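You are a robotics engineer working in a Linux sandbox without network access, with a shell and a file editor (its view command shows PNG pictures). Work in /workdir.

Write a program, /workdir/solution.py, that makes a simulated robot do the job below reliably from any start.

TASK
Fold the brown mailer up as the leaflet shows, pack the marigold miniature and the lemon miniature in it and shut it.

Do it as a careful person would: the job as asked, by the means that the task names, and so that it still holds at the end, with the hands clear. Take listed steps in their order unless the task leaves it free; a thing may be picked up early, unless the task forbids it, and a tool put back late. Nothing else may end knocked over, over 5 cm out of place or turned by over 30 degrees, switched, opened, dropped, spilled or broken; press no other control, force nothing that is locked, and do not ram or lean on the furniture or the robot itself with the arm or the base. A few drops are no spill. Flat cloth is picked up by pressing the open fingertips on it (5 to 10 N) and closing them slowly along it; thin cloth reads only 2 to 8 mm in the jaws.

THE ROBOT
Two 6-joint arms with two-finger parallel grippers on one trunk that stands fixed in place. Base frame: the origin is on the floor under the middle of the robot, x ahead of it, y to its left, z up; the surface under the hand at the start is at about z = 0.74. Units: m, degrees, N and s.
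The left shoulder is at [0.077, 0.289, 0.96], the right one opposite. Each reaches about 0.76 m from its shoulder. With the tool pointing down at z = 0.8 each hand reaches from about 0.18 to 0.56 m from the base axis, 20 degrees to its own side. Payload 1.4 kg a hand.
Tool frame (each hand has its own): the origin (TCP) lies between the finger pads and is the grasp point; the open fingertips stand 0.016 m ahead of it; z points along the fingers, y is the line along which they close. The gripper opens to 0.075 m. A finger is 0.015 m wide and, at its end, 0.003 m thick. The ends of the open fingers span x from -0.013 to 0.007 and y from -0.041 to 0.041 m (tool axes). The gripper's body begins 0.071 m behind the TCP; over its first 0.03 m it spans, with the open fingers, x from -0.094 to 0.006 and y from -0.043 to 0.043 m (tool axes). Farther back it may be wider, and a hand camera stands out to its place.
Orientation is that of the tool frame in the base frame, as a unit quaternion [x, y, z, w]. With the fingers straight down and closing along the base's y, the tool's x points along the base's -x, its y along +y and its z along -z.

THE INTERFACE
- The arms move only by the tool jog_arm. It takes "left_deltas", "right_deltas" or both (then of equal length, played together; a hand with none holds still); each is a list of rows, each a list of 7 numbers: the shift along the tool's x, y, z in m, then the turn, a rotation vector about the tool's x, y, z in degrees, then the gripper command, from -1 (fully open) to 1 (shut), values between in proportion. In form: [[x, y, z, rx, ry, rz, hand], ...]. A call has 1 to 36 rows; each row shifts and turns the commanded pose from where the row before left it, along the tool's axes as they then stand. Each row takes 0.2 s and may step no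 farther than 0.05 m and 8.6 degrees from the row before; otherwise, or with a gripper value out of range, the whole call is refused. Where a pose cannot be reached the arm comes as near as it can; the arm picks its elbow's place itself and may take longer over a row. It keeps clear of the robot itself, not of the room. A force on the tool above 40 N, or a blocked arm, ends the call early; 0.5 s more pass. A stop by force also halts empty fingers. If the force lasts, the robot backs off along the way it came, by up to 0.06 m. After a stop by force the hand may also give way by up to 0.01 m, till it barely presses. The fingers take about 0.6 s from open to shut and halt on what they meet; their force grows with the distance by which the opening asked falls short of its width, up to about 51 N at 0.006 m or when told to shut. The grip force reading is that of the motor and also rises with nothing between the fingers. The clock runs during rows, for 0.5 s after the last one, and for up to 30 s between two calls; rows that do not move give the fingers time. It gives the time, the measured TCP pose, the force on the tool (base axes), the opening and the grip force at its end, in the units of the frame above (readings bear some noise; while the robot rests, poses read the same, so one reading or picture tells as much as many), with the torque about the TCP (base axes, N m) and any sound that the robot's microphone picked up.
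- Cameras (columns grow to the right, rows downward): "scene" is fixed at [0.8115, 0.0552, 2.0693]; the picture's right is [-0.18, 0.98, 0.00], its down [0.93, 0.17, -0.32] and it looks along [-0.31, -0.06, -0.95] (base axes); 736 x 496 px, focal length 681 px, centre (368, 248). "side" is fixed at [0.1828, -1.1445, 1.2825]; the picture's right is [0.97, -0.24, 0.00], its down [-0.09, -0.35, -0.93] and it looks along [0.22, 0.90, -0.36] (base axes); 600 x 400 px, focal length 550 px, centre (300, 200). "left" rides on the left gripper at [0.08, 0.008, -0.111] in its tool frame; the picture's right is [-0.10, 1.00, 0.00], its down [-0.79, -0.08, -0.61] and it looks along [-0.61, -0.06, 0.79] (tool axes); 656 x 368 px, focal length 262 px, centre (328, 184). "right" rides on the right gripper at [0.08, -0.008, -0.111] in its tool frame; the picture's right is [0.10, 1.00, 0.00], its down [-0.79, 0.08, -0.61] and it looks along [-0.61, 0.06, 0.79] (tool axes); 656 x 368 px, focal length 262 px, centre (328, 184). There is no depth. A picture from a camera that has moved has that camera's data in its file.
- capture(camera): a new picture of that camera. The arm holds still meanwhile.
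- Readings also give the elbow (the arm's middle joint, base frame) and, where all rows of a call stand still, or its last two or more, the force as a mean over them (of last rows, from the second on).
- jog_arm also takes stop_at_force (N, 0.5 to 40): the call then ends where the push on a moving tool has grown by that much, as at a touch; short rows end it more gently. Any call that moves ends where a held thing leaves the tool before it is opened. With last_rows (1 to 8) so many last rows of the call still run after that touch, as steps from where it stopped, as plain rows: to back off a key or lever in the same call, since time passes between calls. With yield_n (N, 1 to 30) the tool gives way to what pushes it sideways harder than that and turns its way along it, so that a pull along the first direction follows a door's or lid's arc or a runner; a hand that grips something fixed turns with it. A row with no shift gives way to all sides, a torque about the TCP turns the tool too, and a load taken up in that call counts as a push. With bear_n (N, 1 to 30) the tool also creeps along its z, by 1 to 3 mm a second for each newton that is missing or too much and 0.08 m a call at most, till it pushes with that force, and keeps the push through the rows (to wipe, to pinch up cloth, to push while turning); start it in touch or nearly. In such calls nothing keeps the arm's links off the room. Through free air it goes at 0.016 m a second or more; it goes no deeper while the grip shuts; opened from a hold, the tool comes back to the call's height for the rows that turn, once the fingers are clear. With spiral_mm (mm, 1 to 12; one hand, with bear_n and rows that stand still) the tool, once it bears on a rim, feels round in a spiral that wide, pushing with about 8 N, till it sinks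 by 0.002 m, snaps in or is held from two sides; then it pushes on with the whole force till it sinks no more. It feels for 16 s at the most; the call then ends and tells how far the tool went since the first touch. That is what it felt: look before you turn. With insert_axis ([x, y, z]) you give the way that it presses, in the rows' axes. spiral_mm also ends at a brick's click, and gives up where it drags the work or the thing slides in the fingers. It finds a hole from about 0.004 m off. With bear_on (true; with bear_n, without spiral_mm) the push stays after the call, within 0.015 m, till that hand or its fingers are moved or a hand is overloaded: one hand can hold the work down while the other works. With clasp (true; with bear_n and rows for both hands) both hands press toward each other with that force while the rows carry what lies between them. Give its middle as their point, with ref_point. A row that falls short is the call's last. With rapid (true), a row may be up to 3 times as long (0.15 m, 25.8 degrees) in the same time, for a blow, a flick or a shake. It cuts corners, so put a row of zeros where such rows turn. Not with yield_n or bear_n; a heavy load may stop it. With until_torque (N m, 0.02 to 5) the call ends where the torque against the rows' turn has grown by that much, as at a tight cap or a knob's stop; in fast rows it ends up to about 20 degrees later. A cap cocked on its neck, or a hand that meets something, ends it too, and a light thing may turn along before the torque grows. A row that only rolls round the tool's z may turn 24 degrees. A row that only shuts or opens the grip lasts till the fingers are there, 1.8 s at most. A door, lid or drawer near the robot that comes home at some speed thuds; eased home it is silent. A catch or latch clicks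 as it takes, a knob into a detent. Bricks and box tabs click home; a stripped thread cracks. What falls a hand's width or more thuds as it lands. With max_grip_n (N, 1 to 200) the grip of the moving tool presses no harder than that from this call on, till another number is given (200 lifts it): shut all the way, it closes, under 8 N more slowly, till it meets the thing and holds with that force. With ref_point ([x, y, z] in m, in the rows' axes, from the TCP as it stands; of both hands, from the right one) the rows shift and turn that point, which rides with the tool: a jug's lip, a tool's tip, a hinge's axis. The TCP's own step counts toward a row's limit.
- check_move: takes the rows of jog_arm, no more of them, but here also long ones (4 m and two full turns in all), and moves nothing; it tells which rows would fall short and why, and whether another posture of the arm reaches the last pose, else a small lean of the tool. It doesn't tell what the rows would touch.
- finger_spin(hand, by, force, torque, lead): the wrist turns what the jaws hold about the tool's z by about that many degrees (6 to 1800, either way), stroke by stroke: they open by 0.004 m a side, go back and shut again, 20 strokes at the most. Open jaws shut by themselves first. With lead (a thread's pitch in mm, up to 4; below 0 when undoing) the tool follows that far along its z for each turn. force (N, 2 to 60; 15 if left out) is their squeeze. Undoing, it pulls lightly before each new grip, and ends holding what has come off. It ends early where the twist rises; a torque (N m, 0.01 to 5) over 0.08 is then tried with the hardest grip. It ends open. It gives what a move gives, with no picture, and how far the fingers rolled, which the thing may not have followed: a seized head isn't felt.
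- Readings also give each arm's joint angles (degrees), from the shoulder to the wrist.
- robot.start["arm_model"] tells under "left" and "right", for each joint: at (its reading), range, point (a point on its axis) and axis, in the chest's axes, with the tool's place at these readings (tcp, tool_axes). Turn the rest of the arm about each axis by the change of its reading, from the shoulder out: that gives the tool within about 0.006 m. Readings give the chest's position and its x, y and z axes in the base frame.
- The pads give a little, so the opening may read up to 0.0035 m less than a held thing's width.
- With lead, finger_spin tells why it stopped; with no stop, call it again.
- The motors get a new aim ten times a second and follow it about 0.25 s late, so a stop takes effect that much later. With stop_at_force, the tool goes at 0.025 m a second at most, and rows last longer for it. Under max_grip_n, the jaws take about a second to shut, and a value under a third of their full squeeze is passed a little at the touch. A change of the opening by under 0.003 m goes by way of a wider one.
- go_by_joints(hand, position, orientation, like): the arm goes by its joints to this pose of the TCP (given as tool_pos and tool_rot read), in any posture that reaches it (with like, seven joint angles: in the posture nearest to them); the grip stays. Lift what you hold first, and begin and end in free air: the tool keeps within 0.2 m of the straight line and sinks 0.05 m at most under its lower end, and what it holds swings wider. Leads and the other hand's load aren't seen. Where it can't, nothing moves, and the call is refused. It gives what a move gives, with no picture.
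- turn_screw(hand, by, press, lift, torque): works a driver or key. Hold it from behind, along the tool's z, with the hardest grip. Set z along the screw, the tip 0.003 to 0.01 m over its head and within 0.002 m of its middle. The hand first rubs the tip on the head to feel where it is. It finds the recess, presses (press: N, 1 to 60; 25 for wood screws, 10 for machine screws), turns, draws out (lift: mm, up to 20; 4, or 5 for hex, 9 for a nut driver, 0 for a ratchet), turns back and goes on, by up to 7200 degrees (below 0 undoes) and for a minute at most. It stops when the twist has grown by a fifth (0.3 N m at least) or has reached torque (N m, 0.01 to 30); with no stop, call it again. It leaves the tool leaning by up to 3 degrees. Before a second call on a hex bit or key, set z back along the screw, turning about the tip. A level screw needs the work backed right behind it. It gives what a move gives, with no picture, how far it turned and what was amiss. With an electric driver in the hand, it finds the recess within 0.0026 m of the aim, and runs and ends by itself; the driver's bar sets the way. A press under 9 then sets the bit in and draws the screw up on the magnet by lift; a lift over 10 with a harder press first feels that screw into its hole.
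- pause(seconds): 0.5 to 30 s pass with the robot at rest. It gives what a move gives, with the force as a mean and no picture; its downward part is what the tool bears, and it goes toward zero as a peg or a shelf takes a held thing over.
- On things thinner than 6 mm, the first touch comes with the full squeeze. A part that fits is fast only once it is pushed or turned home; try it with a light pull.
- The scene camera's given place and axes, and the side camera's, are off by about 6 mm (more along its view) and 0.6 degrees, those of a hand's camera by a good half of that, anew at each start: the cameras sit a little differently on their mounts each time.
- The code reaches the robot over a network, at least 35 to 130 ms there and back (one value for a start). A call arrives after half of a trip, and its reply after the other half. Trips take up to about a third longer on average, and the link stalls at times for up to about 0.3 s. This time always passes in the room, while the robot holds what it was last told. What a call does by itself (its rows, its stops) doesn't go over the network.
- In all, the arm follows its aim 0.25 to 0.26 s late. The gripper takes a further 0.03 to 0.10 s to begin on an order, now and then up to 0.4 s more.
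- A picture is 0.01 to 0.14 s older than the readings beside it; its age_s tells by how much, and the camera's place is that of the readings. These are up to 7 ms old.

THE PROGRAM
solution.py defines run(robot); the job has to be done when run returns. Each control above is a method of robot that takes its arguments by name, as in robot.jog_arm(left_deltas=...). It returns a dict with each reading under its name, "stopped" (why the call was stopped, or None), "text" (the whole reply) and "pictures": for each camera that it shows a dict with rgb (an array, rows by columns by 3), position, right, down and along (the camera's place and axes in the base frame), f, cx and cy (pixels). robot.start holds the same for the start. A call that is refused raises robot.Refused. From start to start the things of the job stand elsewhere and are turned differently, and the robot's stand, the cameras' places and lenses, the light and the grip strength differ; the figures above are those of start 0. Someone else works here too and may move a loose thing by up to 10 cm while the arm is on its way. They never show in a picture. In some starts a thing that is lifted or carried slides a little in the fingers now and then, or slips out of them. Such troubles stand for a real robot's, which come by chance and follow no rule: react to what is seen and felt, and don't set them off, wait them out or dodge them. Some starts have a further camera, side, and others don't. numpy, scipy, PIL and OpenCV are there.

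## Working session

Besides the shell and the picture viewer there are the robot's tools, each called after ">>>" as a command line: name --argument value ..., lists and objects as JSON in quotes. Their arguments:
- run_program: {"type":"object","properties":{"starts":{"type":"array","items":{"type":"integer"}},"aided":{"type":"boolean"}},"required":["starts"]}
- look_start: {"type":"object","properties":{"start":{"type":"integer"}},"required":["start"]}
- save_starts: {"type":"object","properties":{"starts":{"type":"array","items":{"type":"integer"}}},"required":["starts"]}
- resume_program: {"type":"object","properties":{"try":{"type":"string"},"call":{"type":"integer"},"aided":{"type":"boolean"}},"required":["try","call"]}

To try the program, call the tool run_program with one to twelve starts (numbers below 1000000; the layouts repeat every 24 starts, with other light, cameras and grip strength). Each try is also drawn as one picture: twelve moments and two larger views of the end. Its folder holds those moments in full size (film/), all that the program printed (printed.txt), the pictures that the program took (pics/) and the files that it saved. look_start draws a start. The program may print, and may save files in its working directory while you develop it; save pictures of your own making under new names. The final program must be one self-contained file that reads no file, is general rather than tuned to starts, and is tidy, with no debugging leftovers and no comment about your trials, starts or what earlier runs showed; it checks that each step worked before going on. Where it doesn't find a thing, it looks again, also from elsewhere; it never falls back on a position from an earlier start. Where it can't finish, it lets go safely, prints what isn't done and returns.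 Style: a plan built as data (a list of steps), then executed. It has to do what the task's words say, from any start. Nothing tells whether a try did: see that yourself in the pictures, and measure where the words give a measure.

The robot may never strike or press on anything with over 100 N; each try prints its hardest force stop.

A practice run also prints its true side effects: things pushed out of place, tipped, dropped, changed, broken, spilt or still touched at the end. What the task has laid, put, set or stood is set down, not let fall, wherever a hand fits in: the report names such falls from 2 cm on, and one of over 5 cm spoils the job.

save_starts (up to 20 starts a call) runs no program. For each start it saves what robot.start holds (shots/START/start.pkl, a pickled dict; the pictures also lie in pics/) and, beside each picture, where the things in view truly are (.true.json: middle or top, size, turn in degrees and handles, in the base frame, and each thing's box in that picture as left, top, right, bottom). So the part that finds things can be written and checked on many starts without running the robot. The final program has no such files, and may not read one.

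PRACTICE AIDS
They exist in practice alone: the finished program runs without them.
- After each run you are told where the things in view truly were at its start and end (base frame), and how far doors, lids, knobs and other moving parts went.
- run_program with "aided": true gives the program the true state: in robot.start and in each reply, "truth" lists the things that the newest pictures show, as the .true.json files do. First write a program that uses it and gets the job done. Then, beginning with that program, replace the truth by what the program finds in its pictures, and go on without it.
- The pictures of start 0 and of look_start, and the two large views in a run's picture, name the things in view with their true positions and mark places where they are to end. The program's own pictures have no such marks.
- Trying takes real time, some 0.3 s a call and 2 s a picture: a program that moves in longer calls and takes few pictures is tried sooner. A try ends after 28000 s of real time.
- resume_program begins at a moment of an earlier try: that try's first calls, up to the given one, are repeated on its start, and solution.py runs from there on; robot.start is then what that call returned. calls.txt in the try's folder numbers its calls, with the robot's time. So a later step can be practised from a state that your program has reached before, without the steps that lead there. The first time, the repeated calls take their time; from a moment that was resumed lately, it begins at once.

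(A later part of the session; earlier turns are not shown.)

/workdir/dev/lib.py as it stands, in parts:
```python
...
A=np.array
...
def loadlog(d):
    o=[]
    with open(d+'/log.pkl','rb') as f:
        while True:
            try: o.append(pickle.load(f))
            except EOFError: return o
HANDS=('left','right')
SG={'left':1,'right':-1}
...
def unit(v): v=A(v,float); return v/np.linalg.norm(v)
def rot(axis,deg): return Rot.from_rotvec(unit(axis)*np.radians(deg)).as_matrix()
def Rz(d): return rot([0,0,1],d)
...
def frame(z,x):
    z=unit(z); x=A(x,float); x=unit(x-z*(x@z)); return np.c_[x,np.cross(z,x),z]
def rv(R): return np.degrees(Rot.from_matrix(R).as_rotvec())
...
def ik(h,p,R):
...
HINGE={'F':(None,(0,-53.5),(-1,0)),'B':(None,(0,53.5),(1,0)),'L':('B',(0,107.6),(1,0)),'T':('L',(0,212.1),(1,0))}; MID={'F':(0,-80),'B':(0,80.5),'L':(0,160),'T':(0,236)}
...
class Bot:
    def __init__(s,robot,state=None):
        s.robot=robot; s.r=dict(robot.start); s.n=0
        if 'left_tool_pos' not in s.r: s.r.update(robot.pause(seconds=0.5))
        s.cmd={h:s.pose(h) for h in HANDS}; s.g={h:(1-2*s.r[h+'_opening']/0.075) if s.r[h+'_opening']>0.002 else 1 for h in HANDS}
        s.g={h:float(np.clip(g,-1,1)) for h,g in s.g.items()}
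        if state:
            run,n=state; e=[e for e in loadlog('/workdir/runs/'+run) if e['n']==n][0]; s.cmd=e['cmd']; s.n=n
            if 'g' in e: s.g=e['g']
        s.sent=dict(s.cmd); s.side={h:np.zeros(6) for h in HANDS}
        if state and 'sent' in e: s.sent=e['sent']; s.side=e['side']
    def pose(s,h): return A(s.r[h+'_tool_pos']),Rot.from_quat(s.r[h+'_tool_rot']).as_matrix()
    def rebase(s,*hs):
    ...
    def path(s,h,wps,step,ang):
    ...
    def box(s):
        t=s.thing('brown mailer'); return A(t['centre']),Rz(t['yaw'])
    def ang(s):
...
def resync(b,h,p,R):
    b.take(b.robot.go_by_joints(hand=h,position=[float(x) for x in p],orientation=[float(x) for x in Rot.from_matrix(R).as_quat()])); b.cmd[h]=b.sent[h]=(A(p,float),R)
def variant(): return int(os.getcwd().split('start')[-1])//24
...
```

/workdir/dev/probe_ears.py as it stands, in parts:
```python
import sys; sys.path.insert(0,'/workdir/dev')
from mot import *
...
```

View /workdir/v/a.jpg

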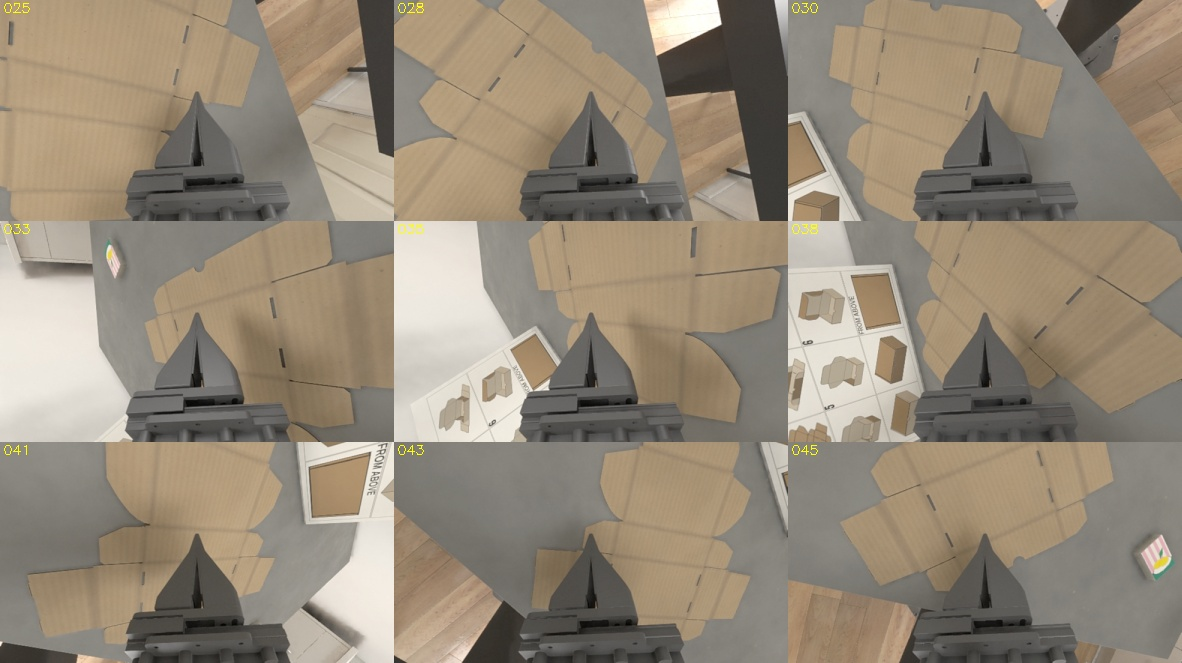

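```bash
cd /workdir; cat > dev/vis.py <<'E'
from lib import *
import cv2
from scipy.ndimage import map_coordinates
def mirror(P): return [(-u,v) for u,v in P][::-1]
def whole(P): return P+mirror(P)
EARP=[(88.3,55.5),(135,55.5),(138,59),(138,89.5),(112,104.5),(88.3,106.3)]
POLY={'base':whole([(90.8,-53.5),(90.8,53.5)]),'B':whole([(88.3,53.5),(88.3,107.6)]),'L':whole([(82.4,107.6),(82.4,212.1)]),
 'F':whole([(0.1,-96.2),(7.4,-99.3),(10.5,-106.7),(88.3,-106.7),(88.3,-53.5)]),'T':whole([(78.5,212.1),(78.5,242),(76.5,249),(72,255.5),(66,259.5),(59,261)])}
for k,P_ in {'be':EARP,'fe':[(u,-v) for u,v in EARP][::-1],'w':[(82.4,109.5),(95,113),(106,121),(116,133),(123,144),(129,156),(129,192),(82.4,208.5)],
 'o':[(90.8,-54.3),(144.9,-54.3),(144.9,54.3),(90.8,54.3)],'t':[(144.9,-52),(149.5,-51.3),(149.5,51.3),(144.9,52)],'i':[(149.5,-51),(202.5,-48.5),(202.5,48.5),(149.5,51)]}.items():
    POLY['r'+k]=P_; POLY['l'+k]=mirror(P_)
def rim(P,gap=5):
    "points along a polygon, and the outward normals there"
    P=A(P,float); out=[]
    for a,b in zip(P,np.roll(P,-1,0)):
        n=max(1,round(np.linalg.norm(b-a)/gap)); d=unit(b-a); out+=[(*(a+(b-a)*(i+.5)/n),*d) for i in range(n)]
    return A(out)
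RIM={k:rim(P) for k,P in POLY.items()}
def panels(c,B,ang):
    "for each panel the map (R,t) from flat mm to the base frame"
    T={'base':(B/1000,A(c,float))}
    for k,(par,o,ax) in HINGE.items():
        R,t=T[par or 'base']; H=rot([*ax,0],ang.get(k,0)); o=A([*o,0]); T[k]=(R@H,t+R@(o-H@o))
    return T
def put(T,k,uv): R,t=T[k]; return A(uv)@R[:,:2].T+t
class View:
    def __init__(s,pic):
        s.rgb=np.asarray(pic['rgb']); s.p=A(pic['position'],float); s.R=frame(pic['along'],pic['right']); s.f=pic['f']; s.c=A([pic['cx'],pic['cy']])-0.5
        g=cv2.GaussianBlur(s.rgb.astype('f4'),(0,0),0.8)+6; s.warm=np.log(0.5*(g[...,0]+g[...,1])/g[...,2]); s.hide=np.zeros(s.warm.shape,'u1')
    def px(s,P):
        Q=(P-s.p)@s.R; return Q[...,:2]/np.maximum(Q[...,2:],0.01)*s.f+s.c
    def at(s,img,x,order=1,cval=np.nan): return map_coordinates(img,[x[...,1],x[...,0]],order=order,cval=cval)
    def paint(s,img,P,val=1):
        if (((P-s.p)@s.R[:,2])>0.01).any(): cv2.fillPoly(img,[np.round(s.px(P)*8).astype('i4')],val,shift=3)
    def outline(s,T):
        "the rim points that make the mailer's silhouette: panel, flat place, pixel and outward normal"
        mask=np.zeros(s.warm.shape,'u1'); out={}
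        for k,P in POLY.items(): s.paint(mask,put(T,k,P))
        for k,r in RIM.items():
            x=s.px(put(T,k,r[:,:2])); d=s.px(put(T,k,r[:,:2]+r[:,2:]))-x; n=d[:,::-1]*[1,-1]/(np.linalg.norm(d,axis=1,keepdims=True)+1e-9)
            a,b=[s.at(mask,x+t*n,0,2).astype(int) for t in(3,-3)]; n[a==1]*=-1
            ok=(a+b==1)&(s.at(s.hide,x,0,1)==0)&(s.at(mask,x+5*n,0,2)==0)&((put(T,k,r[:,:2])-s.p)@s.R[:,2]>0.03)
            if ok.any(): out[k]=(r[ok,:2],x[ok],n[ok])
        return out
    def edges(s,x,n,reach):
        "offset along n to the best step from card to table, and its strength"
        t=np.arange(-reach-2,reach+2.01,0.5); X=x[:,None]+t[:,None]*n[:,None]; v=s.at(s.warm,X); hid=s.at(s.hide,X,0,1)
        g=np.nan_to_num(v[:,:-8]-v[:,8:])*(hid[:,:-8]+hid[:,8:]==0); t=t[4:-4]
        i=np.argmax(np.minimum(g,0.3)*(1-0.3*(t/reach)**2)+0.3*g,1); wt=np.maximum(g-0.6*g[np.arange(len(g)),i][:,None],0)*(abs(t-t[i][:,None])<=2.5)
        return (wt@t)/(wt.sum(1)+1e-9),g[np.arange(len(g)),i]
FINGER=A([(x,y,z) for z,x0,t in((16,-7,3),(-10,-24,8),(-71,-90,22)) for x in(x0,6) for y in(0,t)],float)
def hide_hand(v,p,R,op,grow=9):
    m=np.zeros_like(v.hide)
    for P in[FINGER*[1,k,1]+[0,k*op/2,0] for k in(1,-1)]+[A([(x,y,z) for x in(-94,10) for y in(-52,52) for z in(-68,-125)],float)]:
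        cv2.fillConvexPoly(m,cv2.convexHull(np.clip(v.px(P@R.T/1000+p),-3000,3000).astype('i4')),1)
    v.hide|=cv2.dilate(m,np.ones((2*grow+1,)*2,'u1'))
def readpic(f):
    d=json.load(open(f[:-4]+'.json')); d['rgb']=cv2.imread(f)[...,::-1]; return d
def draw(v,T,k=1):
    im=cv2.resize(np.ascontiguousarray(v.rgb[...,::-1]),None,fx=k,fy=k); im[cv2.resize(v.hide,None,fx=k,fy=k,interpolation=0)>0]//=2
    for uv,x,n in v.outline(T).values():
        for a in x: cv2.circle(im,tuple(np.round(((a+.5)*k-.5)*8).astype(int)),8,(255,0,0),-1,cv2.LINE_AA,3)
    return im
E
cat > off/cal0.py <<'E'
import sys,glob; sys.path.insert(0,'/workdir/dev')
from vis import *
def fitcam(v,T):
    p0,R0=v.p.copy(),v.R.copy()
    def setc(z): v.R=R0@Rot.from_rotvec(z[:3]).as_matrix(); v.p=p0+z[3:]
    o=v.outline(T); P=np.vstack([put(T,k,a[0]) for k,a in o.items()]); N=np.vstack([a[2] for a in o.values()]); best=[]
    for z in A(np.meshgrid(*[np.radians(np.arange(-7,7.1,1.0))]*2,np.radians([-6,-3,0,3,6]),0,0,0)).reshape(6,-1).T:
        setc(z); x=v.px(P); best.append((np.clip(np.nan_to_num(v.at(v.warm,x-5*N)-v.at(v.warm,x+5*N)),-0.3,0.3).sum(),tuple(z)))
    z=A(max(best)[1])
    for reach in(14,10,7,5,4,3,3):
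        setc(z); o=v.outline(T); P=np.vstack([put(T,k,a[0]) for k,a in o.items()]); N=np.vstack([a[2] for a in o.values()]); x=v.px(P); d,g=v.edges(x,N,reach); J=[]
        for e in np.eye(6)*1e-4: setc(z+e); J.append(((v.px(P)-x)*N).sum(1)/1e-4)
        J=A(J).T; dz=np.zeros(6); pr=np.diag(1/A([.1,.1,.1,.02,.02,.02])**2)
        for it in range(6):
            wt=(g>0.12)/(1+((d-J@dz)/(reach/4))**2); H=(J.T*wt)@J+pr; dz=np.linalg.solve(H,(J.T*wt)@d-pr@z)
        z=z+dz
    setc(z); r=(d-J@dz); return z,np.linalg.inv(H),(g>0.12).mean(),np.median(abs(r)),dict(P=P,x=x+d[:,None]*N,N=N,g=g,k=[(k,*uv) for k,a in o.items() for uv in a[0]],r=r)
OUT={}; ims=[]
for run in sorted(glob.glob('/workdir/runs/052*')):
    L=loadlog(run); t=[t for t in L[0]['truth'] if t['name']=='brown mailer'][0]; T=panels([*t['centre'][:2],0.74075],Rz(t['yaw']),{})
    for h in HANDS:
        for f in sorted(glob.glob(run+f'/pics/*{h}.png')):
            d=readpic(f)
            if 'position' not in d: continue
            v=View(d); e=min((e for e in L if h+'_tool_pos' in e),key=lambda e:np.linalg.norm(A(e[h+'_tool_pos'])+Rot.from_quat(e[h+'_tool_rot']).apply([.08,SG[h]*.008,-.111])-v.p))
            p,R=A(e[h+'_tool_pos']),Rot.from_quat(e[h+'_tool_rot']).as_matrix()
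            if np.linalg.norm(p+R@[.08,SG[h]*.008,-.111]-v.p)>0.003 or p[2]>0.9: continue
            hide_hand(v,p,R,0); p0,R0=v.p.copy(),v.R.copy(); z,C,fr,md,E=fitcam(v,T)
            tip=v.p+v.R@R0.T@(p+R@[0,0,.016]-p0)-(p+R@[0,0,.016])
            OUT.setdefault((run[-7:],h),[]).append(dict(p=p,R=R,p0=p0,R0=R0,pc=v.p,Rc=v.R,C=C,f=v.f,c=v.c,**E))
            if run.endswith('start4'): print(h[0],ik(h,p,R)[0].round().astype(int),'rot',rv(R.T@v.R@R0.T@R).round(1),'tip',(1000*tip).round(1),'sd',(1000*np.sqrt(np.diag(C)[3:])).round(1),len(E['g']),'%.2f %.2f'%(fr,md)); ims.append(draw(v,T))
pickle.dump(OUT,open('/workdir/off/cal0.pkl','wb')); cv2.imwrite('/workdir/v/a.jpg',np.vstack([np.hstack(ims[i:i+2]) for i in(0,14,20)]))
E
time python off/cal0.py
```

```text
l [ 19  31  96  51  80 -10] rot [-1.4  5.8  2.9] tip [ 0.2  9.8 -1.8] sd [0.6 0.3 0.4] 199 1.00 0.29
l [ 26  33  89  48 101 -30] rot [0.9 5.6 4.5] tip [ 2.  11.  -2.1] sd [0.5 0.5 0.4] 197 0.99 0.31
l [ 50  36  85  53 110 -26] rot [0.3 5.4 5.7] tip [ 8.6 17.2 -2.6] sd [0.6 0.6 0.5] 171 0.99 0.21
l [ 40  43  89  34 121 -44] rot [1.7 4.4 6.5] tip [ 6.4 12.1 -2.8] sd [0.3 0.5 0.2] 179 0.99 0.26
l [ 46  46  77  68 106 -79] rot [4.2 3.7 4.3] tip [12.9 13.8  2.5] sd [1.6 1.4 0.8] 84 1.00 0.24
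l [ 22  53  55  73  87 -79] rot [4.5 3.4 3.3] tip [ 2.7  9.8 -1.5] sd [0.5 0.6 0.4] 203 1.00 0.34
l [ 33  54  64  71  96 -39] rot [1.5 5.6 4.2] tip [ 5.8 12.4  2.1] sd [0.4 0.5 0.2] 193 1.00 0.43
l [26 61 49 67 83 43] rot [-5.7  2.7  3.2] tip [-3.8 11.  -5.4] sd [0.5 0.6 0.4] 163 1.00 0.26
l [31 58 54 79 77 85] rot [-5.7 -1.8  2.3] tip [ 2.2 13.7 -5.1] sd [0.6 0.7 0.3] 161 0.99 0.42
l [15 55 67 77 71 81] rot [-5.2 -1.6  1.6] tip [ 0.1  6.1 -1.2] sd [1.1 1.6 0.5] 64 1.00 0.20
l [ 19  56  69  66  48 103] rot [-3.4 -3.6  0.1] tip [ 2.1  5.3 -7.3] sd [0.9 0.7 0.2] 136 1.00 0.33
l [  8  32 113  34  51  67] rot [-5.2  0.   0.2] tip [ 0.7  0.9 -8. ] sd [0.5 0.4 0.5] 190 1.00 0.25
l [ 21  37 109   9  45  54] rot [-4.9  1.5 -0.4] tip [  4.2   7.7 -15.6] sd [0.6 0.5 0.3] 131 1.00 0.26
l [ 9 45 96 12 46 53] rot [-5.5  1.6 -0.8] tip [  3.1  -1.  -11.9] sd [1.  0.6 0.9] 107 1.00 0.23
l [ 20  23 133 -17  70 105] rot [-5.4 -2.6  1.8] tip [  5.    4.9 -23.3] sd [0.6 0.5 0.4] 130 1.00 0.20
l [ 28  28 114   7  92 -86] rot [5.5 1.9 3.9] tip [  4.6  10.8 -14.6] sd [0.4 0.3 0.3] 179 0.99 0.35
l [ 38  21 120  24 111 -81] rot [4.8 2.5 5.8] tip [ 8.4 13.3 -5.1] sd [0.6 0.4 0.5] 177 0.99 0.27
l [ 57  25 116  17 113 -96] rot [5.  1.2 6. ] tip [ 11.5  17.2 -11.9] sd [0.9 0.9 0.3] 142 1.00 0.26
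r [ 25  19 114  28  73   6] rot [ 1.1 -1.6  0.8] tip [-1.3  1.8  3.3] sd [0.6 0.6 0.5] 246 0.99 0.31
r [ 37  30 101  23  74  34] rot [ 0.4 -1.9  0.8] tip [-0.5  0.6  2.2] sd [0.4 0.6 0.5] 207 1.00 0.39
r [34 41 89 33 71 47] rot [-0.  -2.3  0.6] tip [-0.9  2.9  1.1] sd [0.5 0.6 0.4] 147 0.99 0.29
r [28 47 88 32 47 36] rot [ 0.8 -2.1  0.2] tip [-1.3  1.5 -0.1] sd [0.8 0.8 0.8] 158 0.99 0.30
r [17 46 90 48 52 40] rot [-0.1 -2.1  0.2] tip [ 0.6  0.9 -1. ] sd [0.6 0.7 1.3] 164 1.00 0.25
r [23 39 83 49 80 28] rot [ 0.2 -2.   1.4] tip [-0.2  1.6  1.4] sd [0.6 0.7 0.5] 189 1.00 0.21
r [ 41  47  63  61 101   1] rot [ 1.1 -1.5  1.9] tip [-2.2  4.4  1.2] sd [0.7 0.6 0.4] 196 1.00 0.26
r [ 49  38  86  49  99 -53] rot [1.8 0.5 2. ] tip [-3.   2.   0.8] sd [0.7 0.6 0.6] 178 0.99 0.24
r [ 35  41  83  46  76 -70] rot [1.8 1.2 1.1] tip [-1.4 -0.3  2.6] sd [0.7 0.3 0.5] 194 1.00 0.21
r [ 29  27 100  34  90 -80] rot [1.3 0.6 1.4] tip [-5.   2.3  4.1] sd [0.6 0.4 0.6] 213 0.99 0.23
r [ 39  17 124  10  89 -78] rot [1.2 1.3 1.2] tip [-3.2 -1.5  5.6] sd [0.8 0.5 0.9] 176 1.00 0.21
r [ 39  15 119  19  91 -56] rot [1.7 0.3 1.2] tip [-4.   2.   3.8] sd [0.7 0.6 0.7] 191 0.99 0.22
r [ 45  23 116  15 114 -57] rot [1.2 0.2 2. ] tip [-5.1  1.1  5.5] sd [0.7 0.7 0.8] 186 0.96 0.27
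r [  40   39  101    6   99 -106] rot [1.  1.6 1.3] tip [-6.9 -1.2  5. ] sd [0.6 0.5 0.4] 173 0.99 0.27
r [  54   52   67   57  113 -100] rot [0.9 1.6 1.9] tip [-3.5  2.7  2.2] sd [0.8 0.9 0.2] 140 0.99 0.28
r [17 64 50 78 50  4] rot [ 1.2 -1.8 -0.1] tip [-0.1  1.1 -2.3] sd [0.7 0.5 0.7] 180 0.99 0.25
r [28 50 60 68 79 69] rot [-1.  -1.8  1.3] tip [ 1.6  1.7 -0.5] sd [0.7 0.9 0.6] 155 1.00 0.23
r [ 18  30 118   1  53  99] rot [-1.4 -1.1  0.4] tip [-2.8 -0.3  2.2] sd [0.8 0.7 0.6] 183 0.94 0.23
real	0m19.473s
user	0m15.223s
sys	0m0.492s
```

View /workdir/v/a.jpg

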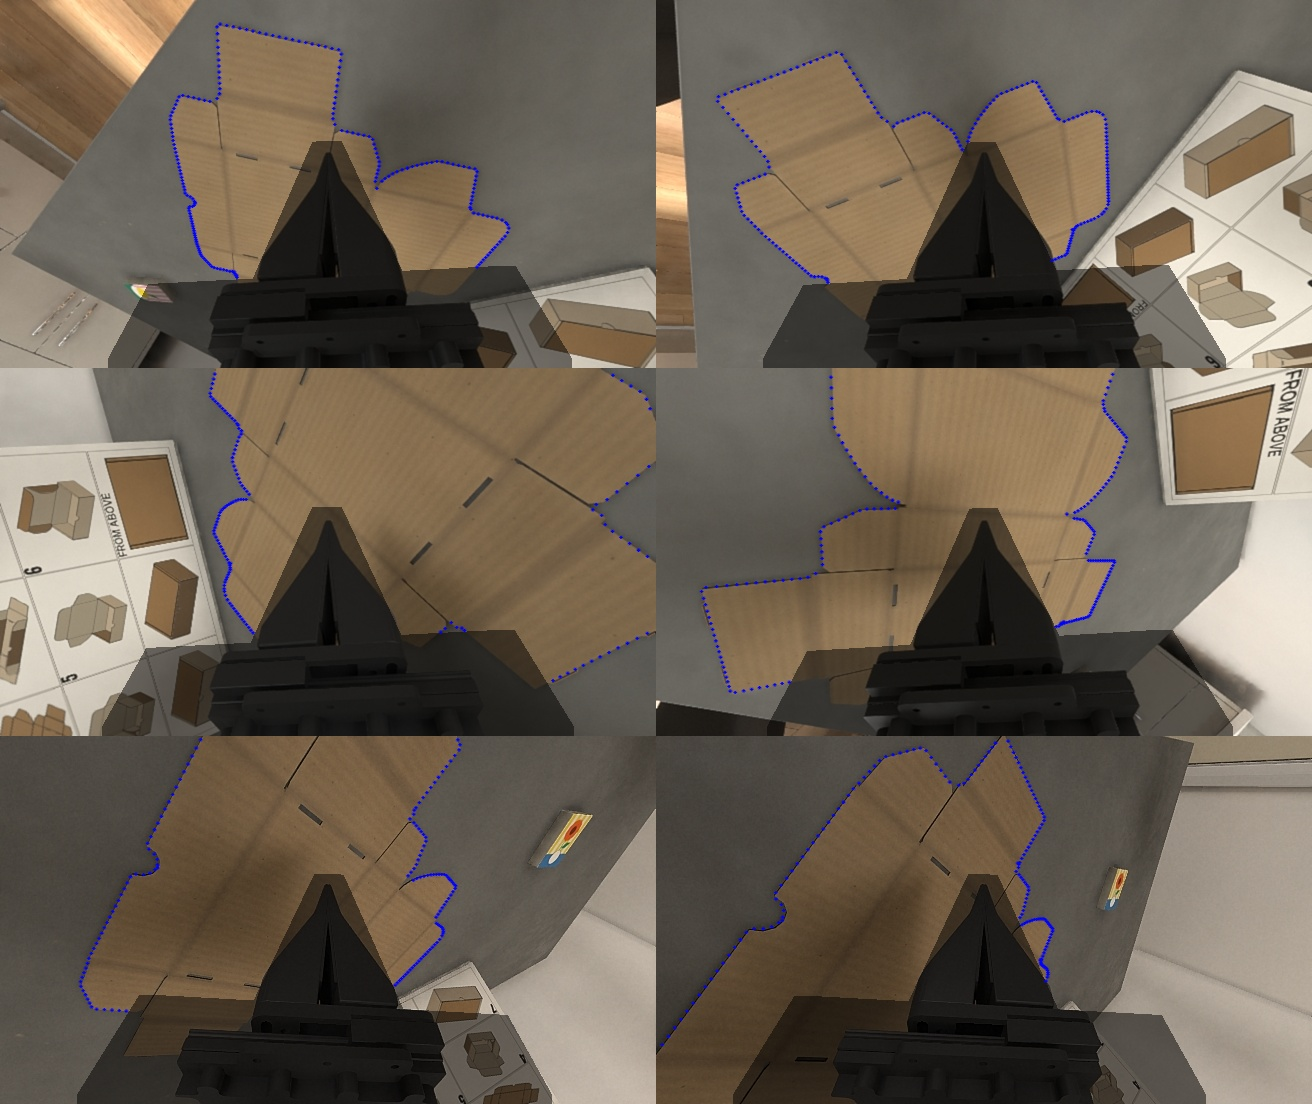

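```bash
cd /workdir; cat > off/cal1.py <<'E'
import sys; sys.path.insert(0,'/workdir/dev')
from vis import *
from scipy.optimize import least_squares
OUT=pickle.load(open('/workdir/off/cal0.pkl','rb'))
def grav(h,q):
    "gravity torque pattern per joint"
    def U(q):
        p,R,C=fk(h,q,True); return 9.81*(0.9*(C[0][2]+C[1][2])/2+0.9*(C[1][2]+C[2][2])/2+0.4*(C[2][2]+C[3][2])/2+0.4*C[3][2]+0.7*(p+R@[-0.035,0,-0.09])[2])
    return A([(U(q+0.01*e)-U(q))/np.radians(0.01) for e in np.eye(6)])
SD=dict(off=[3]*6,cam=[.003]*3+[.006]*3,base=[.004]*3+[.01]*3,grav=[.3,.3,.3,2,2,2],gain=[.02]*6,tool=[.003]*3+[.03]*3,side=[.5]*6,sin=[1]*6,cos=[1]*6)
def model(h,d,P):
    z=np.zeros(6); g=lambda k:P.get(k,z); q=d['q']; qr=np.radians(q)
    p,R=fk(h,q+g('off')+g('grav')*d['G']+g('gain')*(q-[30,40,90,40,90,0])+g('side')*d['s']+g('sin')*np.sin(qr)+g('cos')*np.cos(qr)); rr=lambda x:Rot.from_rotvec(x).as_matrix()
    o=A([.06,SG[h]*.3,.96]); p=o+g('base')[:3]+rr(g('base')[3:])@(p-o); R=rr(g('base')[3:])@R
    p,R=p+R@g('tool')[:3],R@rr(g('tool')[3:])
    return p+R@(d['R'].T@(d['p0']-d['p'])+g('cam')[:3]),R@rr(g('cam')[3:])@d['R'].T@d['R0'],p,R
for keys in sys.argv[1:]:
  keys=keys.split('+'); print(keys)
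  for (run,h),Ds in OUT.items():
    for i,d in enumerate(Ds): d['q']=ik(h,d['p'],d['R'])[0]; d['G']=grav(h,d['q']); d['s']=np.sign(d['q']-Ds[i-1]['q']) if i else np.zeros(6); d['W']=np.linalg.cholesky(np.linalg.inv(d['C'])).T
    Ds=[d for d in Ds if np.median(abs(d['r']))<0.6 and (d['g']>.12).mean()>0.8]
    sd=np.concatenate([SD[k] for k in keys]); un=lambda x:dict(zip(keys,(x*sd).reshape(-1,6)))
    def res(x):
        o=[]
        for d in Ds: p,R=model(h,d,un(x))[:2]; o.append(d['W']@np.r_[Rot.from_matrix(d['Rc'].T@R).as_rotvec(),p-d['pc']])
        return np.r_[np.concatenate(o)/4,x]
    s=least_squares(res,np.zeros(len(sd)),loss='soft_l1'); P=un(s.x); E=[]
    for d in Ds:
        pc,Rc,p,R=model(h,d,P); tip=p+R@[0,0,.016]; E.append(np.r_[1000*(d['pc']+d['Rc']@Rc.T@(tip-pc)-tip),rv(d['Rc']@Rc.T)])
    print(run,h[0],len(Ds),np.sqrt((A(E)**2).mean(0)).round(1),*[f'{k}{(v*([1000]*3+[57]*3 if k in("cam","base","tool") else 100 if k=="gain" else 1)).round(1)}' for k,v in P.items()])
E
time python off/cal1.py off+cam off+cam+grav
```

```text
['off', 'cam']
_start1 l 18 [2.3 1.2 1.7 0.4 0.8 0.3] off[ 0.3 -0.5  1.8 -3.  -0.6 -1.2] cam[-1.4 -1.8 -0.9 -0.1 -0.1  0.1]
_start1 r 18 [1.4 2.3 1.3 0.6 0.4 0.2] off[-0.3  0.4 -0.1  0.3  0.2 -4.5] cam[-10.5   2.9   5.    0.1   0.5  -0.1]
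start19 l 18 [3.3 3.4 3.  0.6 0.9 0.4] off[-2.3  2.2 -1.7  3.2 -3.   1.2] cam[-1.5 -2.  -0.  -0.  -0.1  0. ]
start19 r 18 [2.4 2.3 1.8 0.7 0.5 0.5] off[-0.4  1.4 -0.8  0.3  0.8  1.1] cam[-7.7  1.1  6.  -0.3  0.5 -0. ]
start28 l 17 [5.2 4.5 3.2 0.8 1.6 0.4] off[-0.6  2.4 -3.7  5.4  2.3 -4.1] cam[ 3.8 -2.6 -2.5  0.6 -0.2  0.1]
start28 r 18 [1.7 1.2 1.1 0.3 0.6 0.3] off[ 0.4 -0.4  1.5 -2.2  1.2  1.8] cam[-1.4 -1.8 -4.4  0.1 -0.1  0.1]
_start4 l 18 [5.7 3.9 3.3 0.7 1.6 0.4] off[-0.4  2.2 -3.3  5.1  2.5 -4.1] cam[-1.5 -1.6  3.9  0.3  0.4  0.1]
_start4 r 18 [1.8 1.4 1.3 0.3 0.6 0.3] off[ 0.4 -0.5  1.3 -2.   1.1  1.6] cam[ 0.1  0.4 -4.4 -0.1 -0.1 -0. ]
['off', 'cam', 'grav']
_start1 l 18 [1.8 1.3 1.6 0.4 0.6 0.3] off[ 0.3 -2.   1.2 -3.2 -0.5 -1.2] cam[-2.5 -1.6  0.9 -0.1  0.   0.1] grav[-0.  -0.1 -0.3  0.1 -0.5 -0.5]
_start1 r 18 [0.8 1.6 1.3 0.5 0.3 0.2] off[-0.1  0.3  0.2  0.4  0.2 -4.4] cam[-8.9  2.7  6.3  0.1  0.3 -0.1] grav[ 0.  -0.   0.2 -1.3 -0.7  0.4]
start19 l 18 [1.8 3.2 2.1 0.8 0.6 0.5] off[-2.3  3.4 -0.4  4.2 -2.9  1.1] cam[-1.2 -2.7  1.1  0.2  0.   0. ] grav[ 0.   0.1  0.7 -0.7  0.3 -0.6]
start19 r 18 [1.5 1.9 1.5 0.5 0.5 0.5] off[-0.5  1.1  0.2  0.7  0.4  1.2] cam[-6.9  1.   9.4  0.2  0.2 -0. ] grav[ 0.   0.   0.3 -1.7 -0.3 -0.9]
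start28 l 17 [3.2 4.2 2.4 1.  0.8 0.2] off[-0.8  4.1 -3.3  6.3  1.8 -4. ] cam[ 4.9 -4.1 -2.3 -0.1 -0.1  0.1] grav[ 0.   0.1  0.4 -1.7  0.1 -0.2]
start28 r 18 [1.5 1.2 0.7 0.4 0.5 0.3] off[ 0.3 -2.6  1.8 -2.1  1.   1.8] cam[-2.6 -2.4 -0.   0.1  0.1  0.1] grav[-0.  -0.1 -0.1 -0.7 -1.5 -2.6]
_start4 l 18 [3.3 3.9 2.5 0.9 0.8 0.2] off[-0.5  4.9 -2.9  6.4  1.9 -4.1] cam[ 0.7 -2.4  3.3 -0.3  0.2  0.1] grav[-0.   0.1  0.6 -1.4  0.3 -0.9]
_start4 r 18 [1.5 1.4 0.8 0.4 0.5 0.3] off[ 0.4 -2.7  1.5 -2.1  0.9  1.6] cam[-1.1 -0.2 -0.4 -0.2  0.1  0. ] grav[ 0.  -0.1 -0.1 -0.7 -1.3 -2.2]
real	0m12.708s
user	0m11.827s
sys	0m0.121s
```

```bash
cd /workdir; sed -i 's/base=\[.004\]\*3+\[.01\]\*3/base=[.015]*3+[.02]*3/' off/cal1.py; python off/cal1.py off+cam+base off+cam+gain off+cam+side off+cam+tool| grep -v start28
```

```text
['off', 'cam', 'base']
_start1 l 18 [1.  0.9 0.8 0.2 0.3 0.2] off[-0.4  0.6  0.6 -2.7 -0.8 -1.8] cam[-1.8 -1.7  0.  -0.1 -0.   0.1] base[-9.9 -4.4 -0.1  0.4 -0.8  0.1]
_start1 r 18 [0.8 1.1 0.9 0.2 0.3 0.2] off[ 0.2  0.3  1.4 -0.1 -0.  -3.9] cam[-8.3  2.3  0.9 -0.   0.1 -0.1] base[ 7.2  3.7 -3.  -0.5 -1.   0. ]
start19 l 18 [1.2 1.2 1.1 0.4 0.4 0.4] off[-0.6  1.1  0.   3.8 -3.3  2.7] cam[-1.7 -1.6 -0.8  0.3 -0.2  0. ] base[15.3  6.9 -6.5  0.1 -0.9  0.1]
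start19 r 18 [1.5 1.7 1.2 0.5 0.5 0.4] off[0.4 0.8 0.8 0.5 0.1 2.1] cam[-6.4 -0.1  3.8 -0.1  0.   0. ] base[10.6  0.1 -4.9 -0.2 -1.1  0.1]
_start4 l 18 [1.3 1.2 1.2 0.2 0.4 0.2] off[ 0.9  1.1  0.2  4.8  1.5 -2.5] cam[ 1.3 -1.  -3.8 -0.   0.   0.1] base[24.3  0.6 -5.1  0.4 -0.7 -0.1]
_start4 r 18 [0.9 1.1 0.9 0.2 0.3 0.2] off[-0.3  0.6  0.7 -2.   0.6  1.4] cam[-0.2  1.  -4.   0.1 -0.1 -0. ] base[-7.8  5.   0.5 -0.3 -1.  -0. ]
['off', 'cam', 'gain']
_start1 l 18 [1.5 1.4 1.5 0.5 0.5 0.4] off[ 0.3 -1.2  2.5 -3.2 -0.6 -1.3] cam[-1.7 -1.6  1.5 -0.1 -0.1  0.1] gain[ 0.6 -0.4 -1.2 -0.8 -0.5 -0.5]
_start1 r 18 [1.  1.7 1.1 0.5 0.3 0.2] off[-0.2  1.4 -1.   0.4  0.3 -4.4] cam[-7.5  2.9  1.5  0.1  0.1 -0.1] gain[-1.7 -1.3 -0.6 -1.5 -0.2  0.2]
start19 l 18 [1.4 2.6 2.3 0.6 0.5 0.5] off[-2.4  3.1 -3.6  4.6 -3.1  1.2] cam[-1.2 -2.1  0.1  0.1 -0.   0. ] gain[-2.1  0.3  1.3 -0.3 -0.7 -0.1]
start19 r 18 [1.5 1.8 1.3 0.5 0.5 0.5] off[-0.4  1.6 -1.4  0.9  0.5  1.2] cam[-6.9  0.8  6.3  0.2  0.  -0. ] gain[-1.3 -1.6 -1.  -2.3  0.1 -0. ]
_start4 l 18 [1.7 2.3 2.6 0.7 0.6 0.6] off[-0.7  5.1 -6.1  6.   2.  -4. ] cam[ 1.2 -1.4 -5.5 -0.2  0.2  0. ] gain[-4.8 -1.2  1.6  0.2  0.7  0.4]
_start4 r 18 [1.5 1.5 1.  0.5 0.5 0.3] off[ 0.3 -1.3  2.2 -2.4  0.8  1.6] cam[-1.6  0.6 -1.9 -0.1  0.1  0. ] gain[-0.5 -0.9 -1.7 -1.6 -0.9 -0.1]
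['off', 'cam', 'side']
_start1 l 18 [2.5 1.3 1.7 0.4 0.8 0.3] off[ 0.2 -0.6  1.9 -2.9 -0.7 -1.3] cam[-1.9 -1.7 -0.2 -0.1 -0.1  0.1] side[-0.   0.1  0.  -0.1 -0.  -0.3]
_start1 r 18 [1.5 1.7 1.1 0.4 0.3 0.2] off[-0.2  0.7 -0.6  0.7  0.3 -4.5] cam[-9.6  3.4  4.7  0.   0.2 -0.1] side[-0.2 -0.2 -0.  -0.1 -0.1 -0.2]
start19 l 18 [2.6 2.9 2.8 0.6 0.8 0.5] off[-2.3  2.2 -2.1  3.4 -2.8  1.1] cam[-2.5 -1.6  0.7  0.4  0.1  0. ] side[-0.2 -0.1 -0.  -0.3 -0.2 -0.5]
start19 r 18 [1.3 2.1 1.7 0.5 0.4 0.2] off[-0.6  1.1 -0.7  0.5  0.4  0.8] cam[-8.8  0.9  7.7  0.2  0.4 -0. ] side[-0.1 -0.   0.  -0.4 -0.3 -0.3]
_start4 l 18 [6.4 3.4 3.6 0.8 1.7 0.5] off[-0.4  1.7 -2.3  4.5  2.4 -4.2] cam[-2.3 -1.6  5.3  0.2  0.6  0.1] side[-0.3 -0.3 -0.2 -0.1 -0.2 -0.2]
_start4 r 18 [1.9 1.3 1.4 0.3 0.7 0.4] off[ 0.4 -0.1  0.9 -1.9  0.9  1.5] cam[ 0.8  0.9 -5.7 -0.  -0.2 -0. ] side[-0.1 -0.  -0.  -0.  -0.1 -0.2]
['off', 'cam', 'tool']
_start1 l 18 [2.2 1.2 1.7 0.4 0.8 0.3] off[ 0.3 -0.5  1.8 -2.9 -0.6 -0.8] cam[-0.8 -0.7 -0.5  0.  -0.   0. ] tool[-0.8 -0.7 -0.5 -0.2 -0.1  0.4]
_start1 r 18 [1.4 2.3 1.3 0.7 0.4 0.2] off[-0.3  0.4 -0.1  0.3  0.2 -3.4] cam[-5.   1.   2.8 -0.  -0.  -0.1] tool[-4.7  1.   2.9  0.1  0.6 -1.2]
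start19 l 18 [3.3 3.4 2.9 0.6 0.9 0.4] off[-2.3  2.2 -1.8  3.2 -3.   1.1] cam[-0.8 -1.  -0.1  0.  -0.   0. ] tool[-0.8 -1.  -0.1 -0.1 -0.1 -0.1]
start19 r 18 [2.3 2.3 1.7 0.7 0.5 0.5] off[-0.4  1.3 -0.8  0.3  0.8  1. ] cam[-3.5  0.8  3.3 -0.  -0.   0. ] tool[-3.4  0.8  3.4 -0.2  0.5  0.1]
_start4 l 18 [5.7 4.  3.3 0.7 1.6 0.4] off[-0.4  2.2 -3.3  5.1  2.5 -3.1] cam[-0.5 -0.6  2.2  0.   0.   0. ] tool[-0.4 -0.7  2.2  0.3  0.4  1. ]
_start4 r 18 [1.8 1.4 1.3 0.3 0.6 0.3] off[ 0.4 -0.5  1.3 -2.   1.1  1.3] cam[-0.   0.4 -2.3 -0.  -0.  -0. ] tool[-0.   0.4 -2.3 -0.1 -0.1  0.3]
```

```bash
cd /workdir; sed -i 's/base=\[.015\]\*3+\[.02\]\*3/base=[.015]*3+[.0001]*3/' off/cal1.py; cat >> off/cal1.py <<'E'
    if 'base' in keys:
        S=pickle.load(open('/workdir/shots/%d/start.pkl'%(int(run.split('start')[1])%24),'rb')); p0,R0=A(S[h+'_tool_pos']),Rot.from_quat(S[h+'_tool_rot']).as_matrix(); q=ik(h,p0,R0)[0]
        print('     start err',(1000*(model(h,dict(q=q,G=grav(h,q),s=0,p=p0,R=R0,p0=p0,R0=R0),P)[2]-p0)).round(1),p0)
E
python off/cal1.py off+cam+base+grav off+cam+base+grav+side | sed 's/  */ /g'
```

```text
['off', 'cam', 'base', 'grav']
_start1 l 18 [1. 0.9 1.4 0.2 0.4 0.2] off[-0.5 -1.3 0.9 -2.3 -0.5 -2. ] cam[-2.7 -2. 1.2 -0.2 0.1 0.1] base[-8. -4.1 -2.3 0. -0. 0. ] grav[-0. -0.1 -0. -0.2 -0.2 -0.7]
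 start err [-2.2 -4.5 -3.1] [0.3238 0.091 0.9533]
_start1 r 18 [1.1 1.6 1.1 0.4 0.4 0.2] off[ 0.1 -1.5 2. 0. 0.2 -4.3] cam[-8.2 2.4 4.8 -0. 0.2 -0.1] base[ 8.2 1.9 -0.9 -0. -0. 0. ] grav[ 0. -0.1 0.1 -0.9 -1.4 0.4]
 start err [ 3.5 -4.6 -1.3] [ 0.3085 -0.1316 0.9929]
start19 l 18 [1.4 1.1 1.4 0.4 0.5 0.4] off[-0.9 -1.1 1.1 3.5 -3.3 2.5] cam[-2.5 -1.9 2.7 0.2 0.1 0. ] base[17.7 6.5 -2.7 0. -0. 0. ] grav[ 0. -0.1 0.1 -0.6 -1.9 -1.1]
 start err [ 7.6 -12.1 -1.9] [0.2361 0.4853 1.0157]
start19 r 18 [1.4 1.7 1.3 0.5 0.4 0.4] off[ 0.2 -1.3 1.6 0.8 0.4 1.6] cam[-6.7 -0. 7.2 -0.1 0.2 0. ] base[ 9.6 -0.7 -4.7 -0. -0. 0. ] grav[-0. -0.1 0.3 -1.2 -0.6 -0.6]
 start err [ 4.8 2.6 -2.6] [ 0.2793 -0.4322 0.9954]
start28 l 17 [1.6 1.1 1.5 0.3 0.4 0.2] off[ 1.2 -0.7 0.8 4.9 1.8 -2. ] cam[ 5.3 -3.2 -7.8 0.2 -0.1 0.1] base[26.8 4.2 -5.1 0. -0. -0. ] grav[ 0. -0.1 0.1 -0.6 -1.2 -0.3]
 start err [ 6.2 16.5 -2.1] [0.2986 0.1495 1.0064]
start28 r 18 [1. 0.9 0.6 0.4 0.4 0.2] off[-0.1 -1. 0.6 -2.2 0.9 1.5] cam[-2.4 -1.8 0.5 0.2 0.1 0.1] base[-5.4 1. 3. -0. -0. -0. ] grav[ 0. -0.1 -0.1 -0.8 -1.2 -2.6]
 start err [ 0.4 1.7 -0.1] [ 0.3177 -0.1045 0.9535]
_start4 l 18 [1.7 1.2 1.5 0.4 0.5 0.2] off[ 1. -0.3 1. 4.7 1.7 -2.6] cam[ 0.4 -1. -2. 0. 0.3 0.1] base[25.8 1.4 -3.8 0. -0. -0. ] grav[-0. -0. 0.1 -0.4 -0.7 -1.3]
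 start err [ 6.8 14.4 -2.7] [0.2986 0.1495 1.0064]
_start4 r 18 [1.1 1. 0.7 0.3 0.4 0.2] off[-0.1 -1.6 0.9 -2.2 0.9 1.2] cam[-0.8 0.3 -0.4 -0. 0. 0. ] base[-4.5 2.7 2.3 -0. -0. -0. ] grav[ 0. -0.1 -0.1 -0.7 -1. -2.4]
 start err [0.1 2.4 0.4] [ 0.3177 -0.1045 0.9535]
['off', 'cam', 'base', 'grav', 'side']
_start1 l 18 [1. 1. 1.2 0.3 0.4 0.1] off[-0.6 -1.6 0.8 -1.8 -0.6 -2. ] cam[-2.9 -2.1 1.6 -0.3 -0.1 0.1] base[-8.6 -3.6 -4.4 0. -0. 0. ] grav[-0. -0.1 0.1 -0.4 0.2 -0.1] side[-0.1 -0.1 -0. -0.1 -0.1 -0.2]
 start err [-2.9 -3.8 -2.7] [0.3238 0.091 0.9533]
_start1 r 18 [1.1 1.4 1.1 0.3 0.4 0.2] off[-0. -0.4 0.6 -0.2 0.4 -4.4] cam[-8.1 2.7 4.2 -0.1 0.1 -0.1] base[ 6.5 2.1 2.1 -0. -0. -0. ] grav[-0. -0. -0.1 -0.7 -0.9 0.7] side[-0.2 -0.1 -0. -0.1 -0.1 -0.1]
 start err [ 4.5 -3.9 -1.4] [ 0.3085 -0.1316 0.9929]
start19 l 18 [1.3 0.9 1.4 0.4 0.4 0.3] off[-0.8 -1.2 1. 4. -3.2 2.6] cam[-2.5 -1.6 2.1 0.4 0.1 -0. ] base[18.1 7.7 -5.9 0. -0. 0. ] grav[ 0. -0.1 0.1 -0.5 -1.3 -0.7] side[-0.1 -0. -0.1 -0.2 -0.3 -0.4]
 start err [ 7.3 -12. -3. ] [0.2361 0.4853 1.0157]
start19 r 18 [1.2 1.3 1.1 0.3 0.4 0.2] off[-0.5 -0.6 1.7 0.5 0.3 1. ] cam[-6.7 0.5 6.9 0.2 0.2 0. ] base[ 6.7 4.1 -0.9 -0. -0. -0. ] grav[ 0. -0.1 0.2 -0.4 -1.2 -0.9] side[-0.1 -0.1 -0. -0.3 -0.2 -0.4]
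 start err [ 0.8 4.7 -2.3] [ 0.2793 -0.4322 0.9954]
start28 l 17 [1. 1.2 1.4 0.4 0.3 0.2] off[ 1.2 0. -0.6 5. 1.8 -2.1] cam[ 5.4 -3. -6.9 0.2 -0.2 0.1] base[24.3 5.1 -3.9 0. -0. -0. ] grav[-0. -0. -0.1 -0.6 -0.1 -0.1] side[-0.1 -0.1 -0. -0.1 -0.3 -0.1]
 start err [ 5.7 16.6 -1.2] [0.2986 0.1495 1.0064]
start28 r 18 [1.1 0.8 0.7 0.3 0.4 0.2] off[-0.2 -0.7 0.1 -2. 0.9 1.3] cam[-1.4 -1.7 -2.6 0.2 0. 0.1] base[-5.6 2.3 1.2 -0. -0. -0. ] grav[-0. -0.1 -0.1 -0.5 -1. -0.3] side[-0.2 -0.1 -0. -0.1 -0.1 -0.1]
 start err [ 1.2 2.7 -2.2] [ 0.3177 -0.1045 0.9535]
_start4 l 18 [1.3 1.1 1.3 0.4 0.4 0.2] off[ 0.8 0.2 0.5 4.7 1.8 -2.8] cam[ 0.6 -1.1 -0.8 -0. 0.2 0.1] base[23.7 1.1 -2.7 0. -0. -0. ] grav[-0. -0. 0.1 -0.5 -0.4 -1. ] side[-0.1 -0.1 -0. -0.1 -0.2 -0.1]
 start err [ 6.3 14.4 -1.7] [0.2986 0.1495 1.0064]
_start4 r 18 [1.2 0.9 0.8 0.3 0.4 0.2] off[-0.1 -1.4 0.6 -1.9 0.9 1.2] cam[ 0.1 0.3 -3.5 -0.1 0. 0. ] base[-4. 2.9 -0.4 -0. -0. -0. ] grav[ 0. -0.1 -0.1 -0.5 -0.8 -0.7] side[-0.1 -0. 0. -0. -0.1 -0.1]
 start err [ 1. 3. -1.8] [ 0.3177 -0.1045 0.9535]
```

```bash
cd /workdir; cat > off/cal2.py <<'E'
import sys; sys.path.insert(0,'/workdir/dev')
from vis import *
OUT=pickle.load(open('/workdir/off/cal0.pkl','rb')); acc={}
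for (run,h),Ds in OUT.items():
    H=np.zeros((4,4)); b=np.zeros(4)
    for d in Ds:
        def px(z):
            Q=(d['P']-d['pc']-z[3:6])@(d['Rc']@Rot.from_rotvec(z[:3]).as_matrix()); x=Q[:,:2]/Q[:,2:]; return x*(1+z[6]+z[7]*(x**2).sum(1,keepdims=True))*d['f']+d['c']+z[8:]
        x0=px(np.zeros(10)); J=A([((px(e)-x0)*d['N']).sum(1)/1e-5 for e in np.eye(10)*1e-5]).T; r=((d['x']-x0)*d['N']).sum(1); wt=(d['g']>.12)/(1+r**2)
        M=(J.T*wt)@J; v=(J.T*wt)@r; K=M[6:,:6]@np.linalg.inv(M[:6,:6]); H+=M[6:,6:]-K@M[:6,6:]; b+=v[6:]-K@v[:6]
        sc=np.linalg.norm(d['P']-d['pc'],axis=1)/d['f']*1000
        for k,ri,s,g in zip(d['k'],r,sc,d['g']):
            if g>.12 and abs(ri)<3: acc.setdefault((k[0].lstrip('lr') or k[0],round(abs(k[1])),round(k[2])),[]).append(ri*s)
    print(run,h,Ds[0]['f'],np.linalg.solve(H,b).round(4),np.sqrt(np.diag(np.linalg.inv(H))).round(4))
for p in('F','fe','o','i','be','w','T'): print(p,' '.join(f'{k[1]},{k[2]}:{np.median(v):.1f}' for k,v in sorted(acc.items(),key=lambda x:(x[0][2],x[0][1])) if k[0]==p and len(v)>20 and abs(np.median(v))>0.45))
E
python off/cal2.py
```

```text
_start1 left 262.4 [0.0038 0.0012 0.3308 0.3539] [0.0024 0.0013 0.3923 0.4664]
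_start1 right 262.4 [-0.0072 -0.0046  0.1296 -0.9162] [0.0022 0.0012 0.3436 0.4879]
start19 left 262.4 [0.0045 0.0011 0.121  0.6429] [0.0026 0.0011 0.3527 0.4422]
start19 right 262.4 [ 0.0001 -0.0037  0.0188  0.3864] [0.0022 0.001  0.2923 0.4319]
start28 left 262.4 [0.0024 0.0002 0.1243 0.1612] [0.0028 0.0011 0.3645 0.4178]
start28 right 262.4 [-0.0063 -0.0042  0.0639 -0.3466] [0.0017 0.001  0.2559 0.3735]
_start4 left 262.4 [ 0.0018 -0.0002  0.0484  0.0783] [0.0028 0.001  0.3608 0.4078]
_start4 right 262.4 [-0.0067 -0.0045  0.1403 -0.316 ] [0.0017 0.001  0.2627 0.3751]
F 
fe 91,-106:-0.8 95,-106:-0.9 100,-105:-0.8 105,-105:-0.7 110,-105:-0.6 136,-57:-0.5
o 145,52:0.5
i 202,-46:-0.5 202,-36:1.0 202,-31:1.1 202,-26:1.1 202,-20:1.0 202,-10:-0.5 202,-5:-0.5 202,0:-0.5 202,5:-0.5 202,10:-0.6 202,15:-0.5 202,20:0.8 202,26:1.1 202,31:1.0 202,36:1.0 202,46:-0.6 162,50:0.5 157,51:0.5
be 136,57:-1.0 132,93:0.5 127,96:0.5 123,98:0.5 118,101:0.5
w 89,111:0.9 93,112:0.5 100,117:0.5 129,159:-0.5 129,164:-0.5 129,174:-0.5 129,189:-0.7 127,193:-0.5 82,206:1.6
T 75,251:-0.5 69,258:-0.5
```

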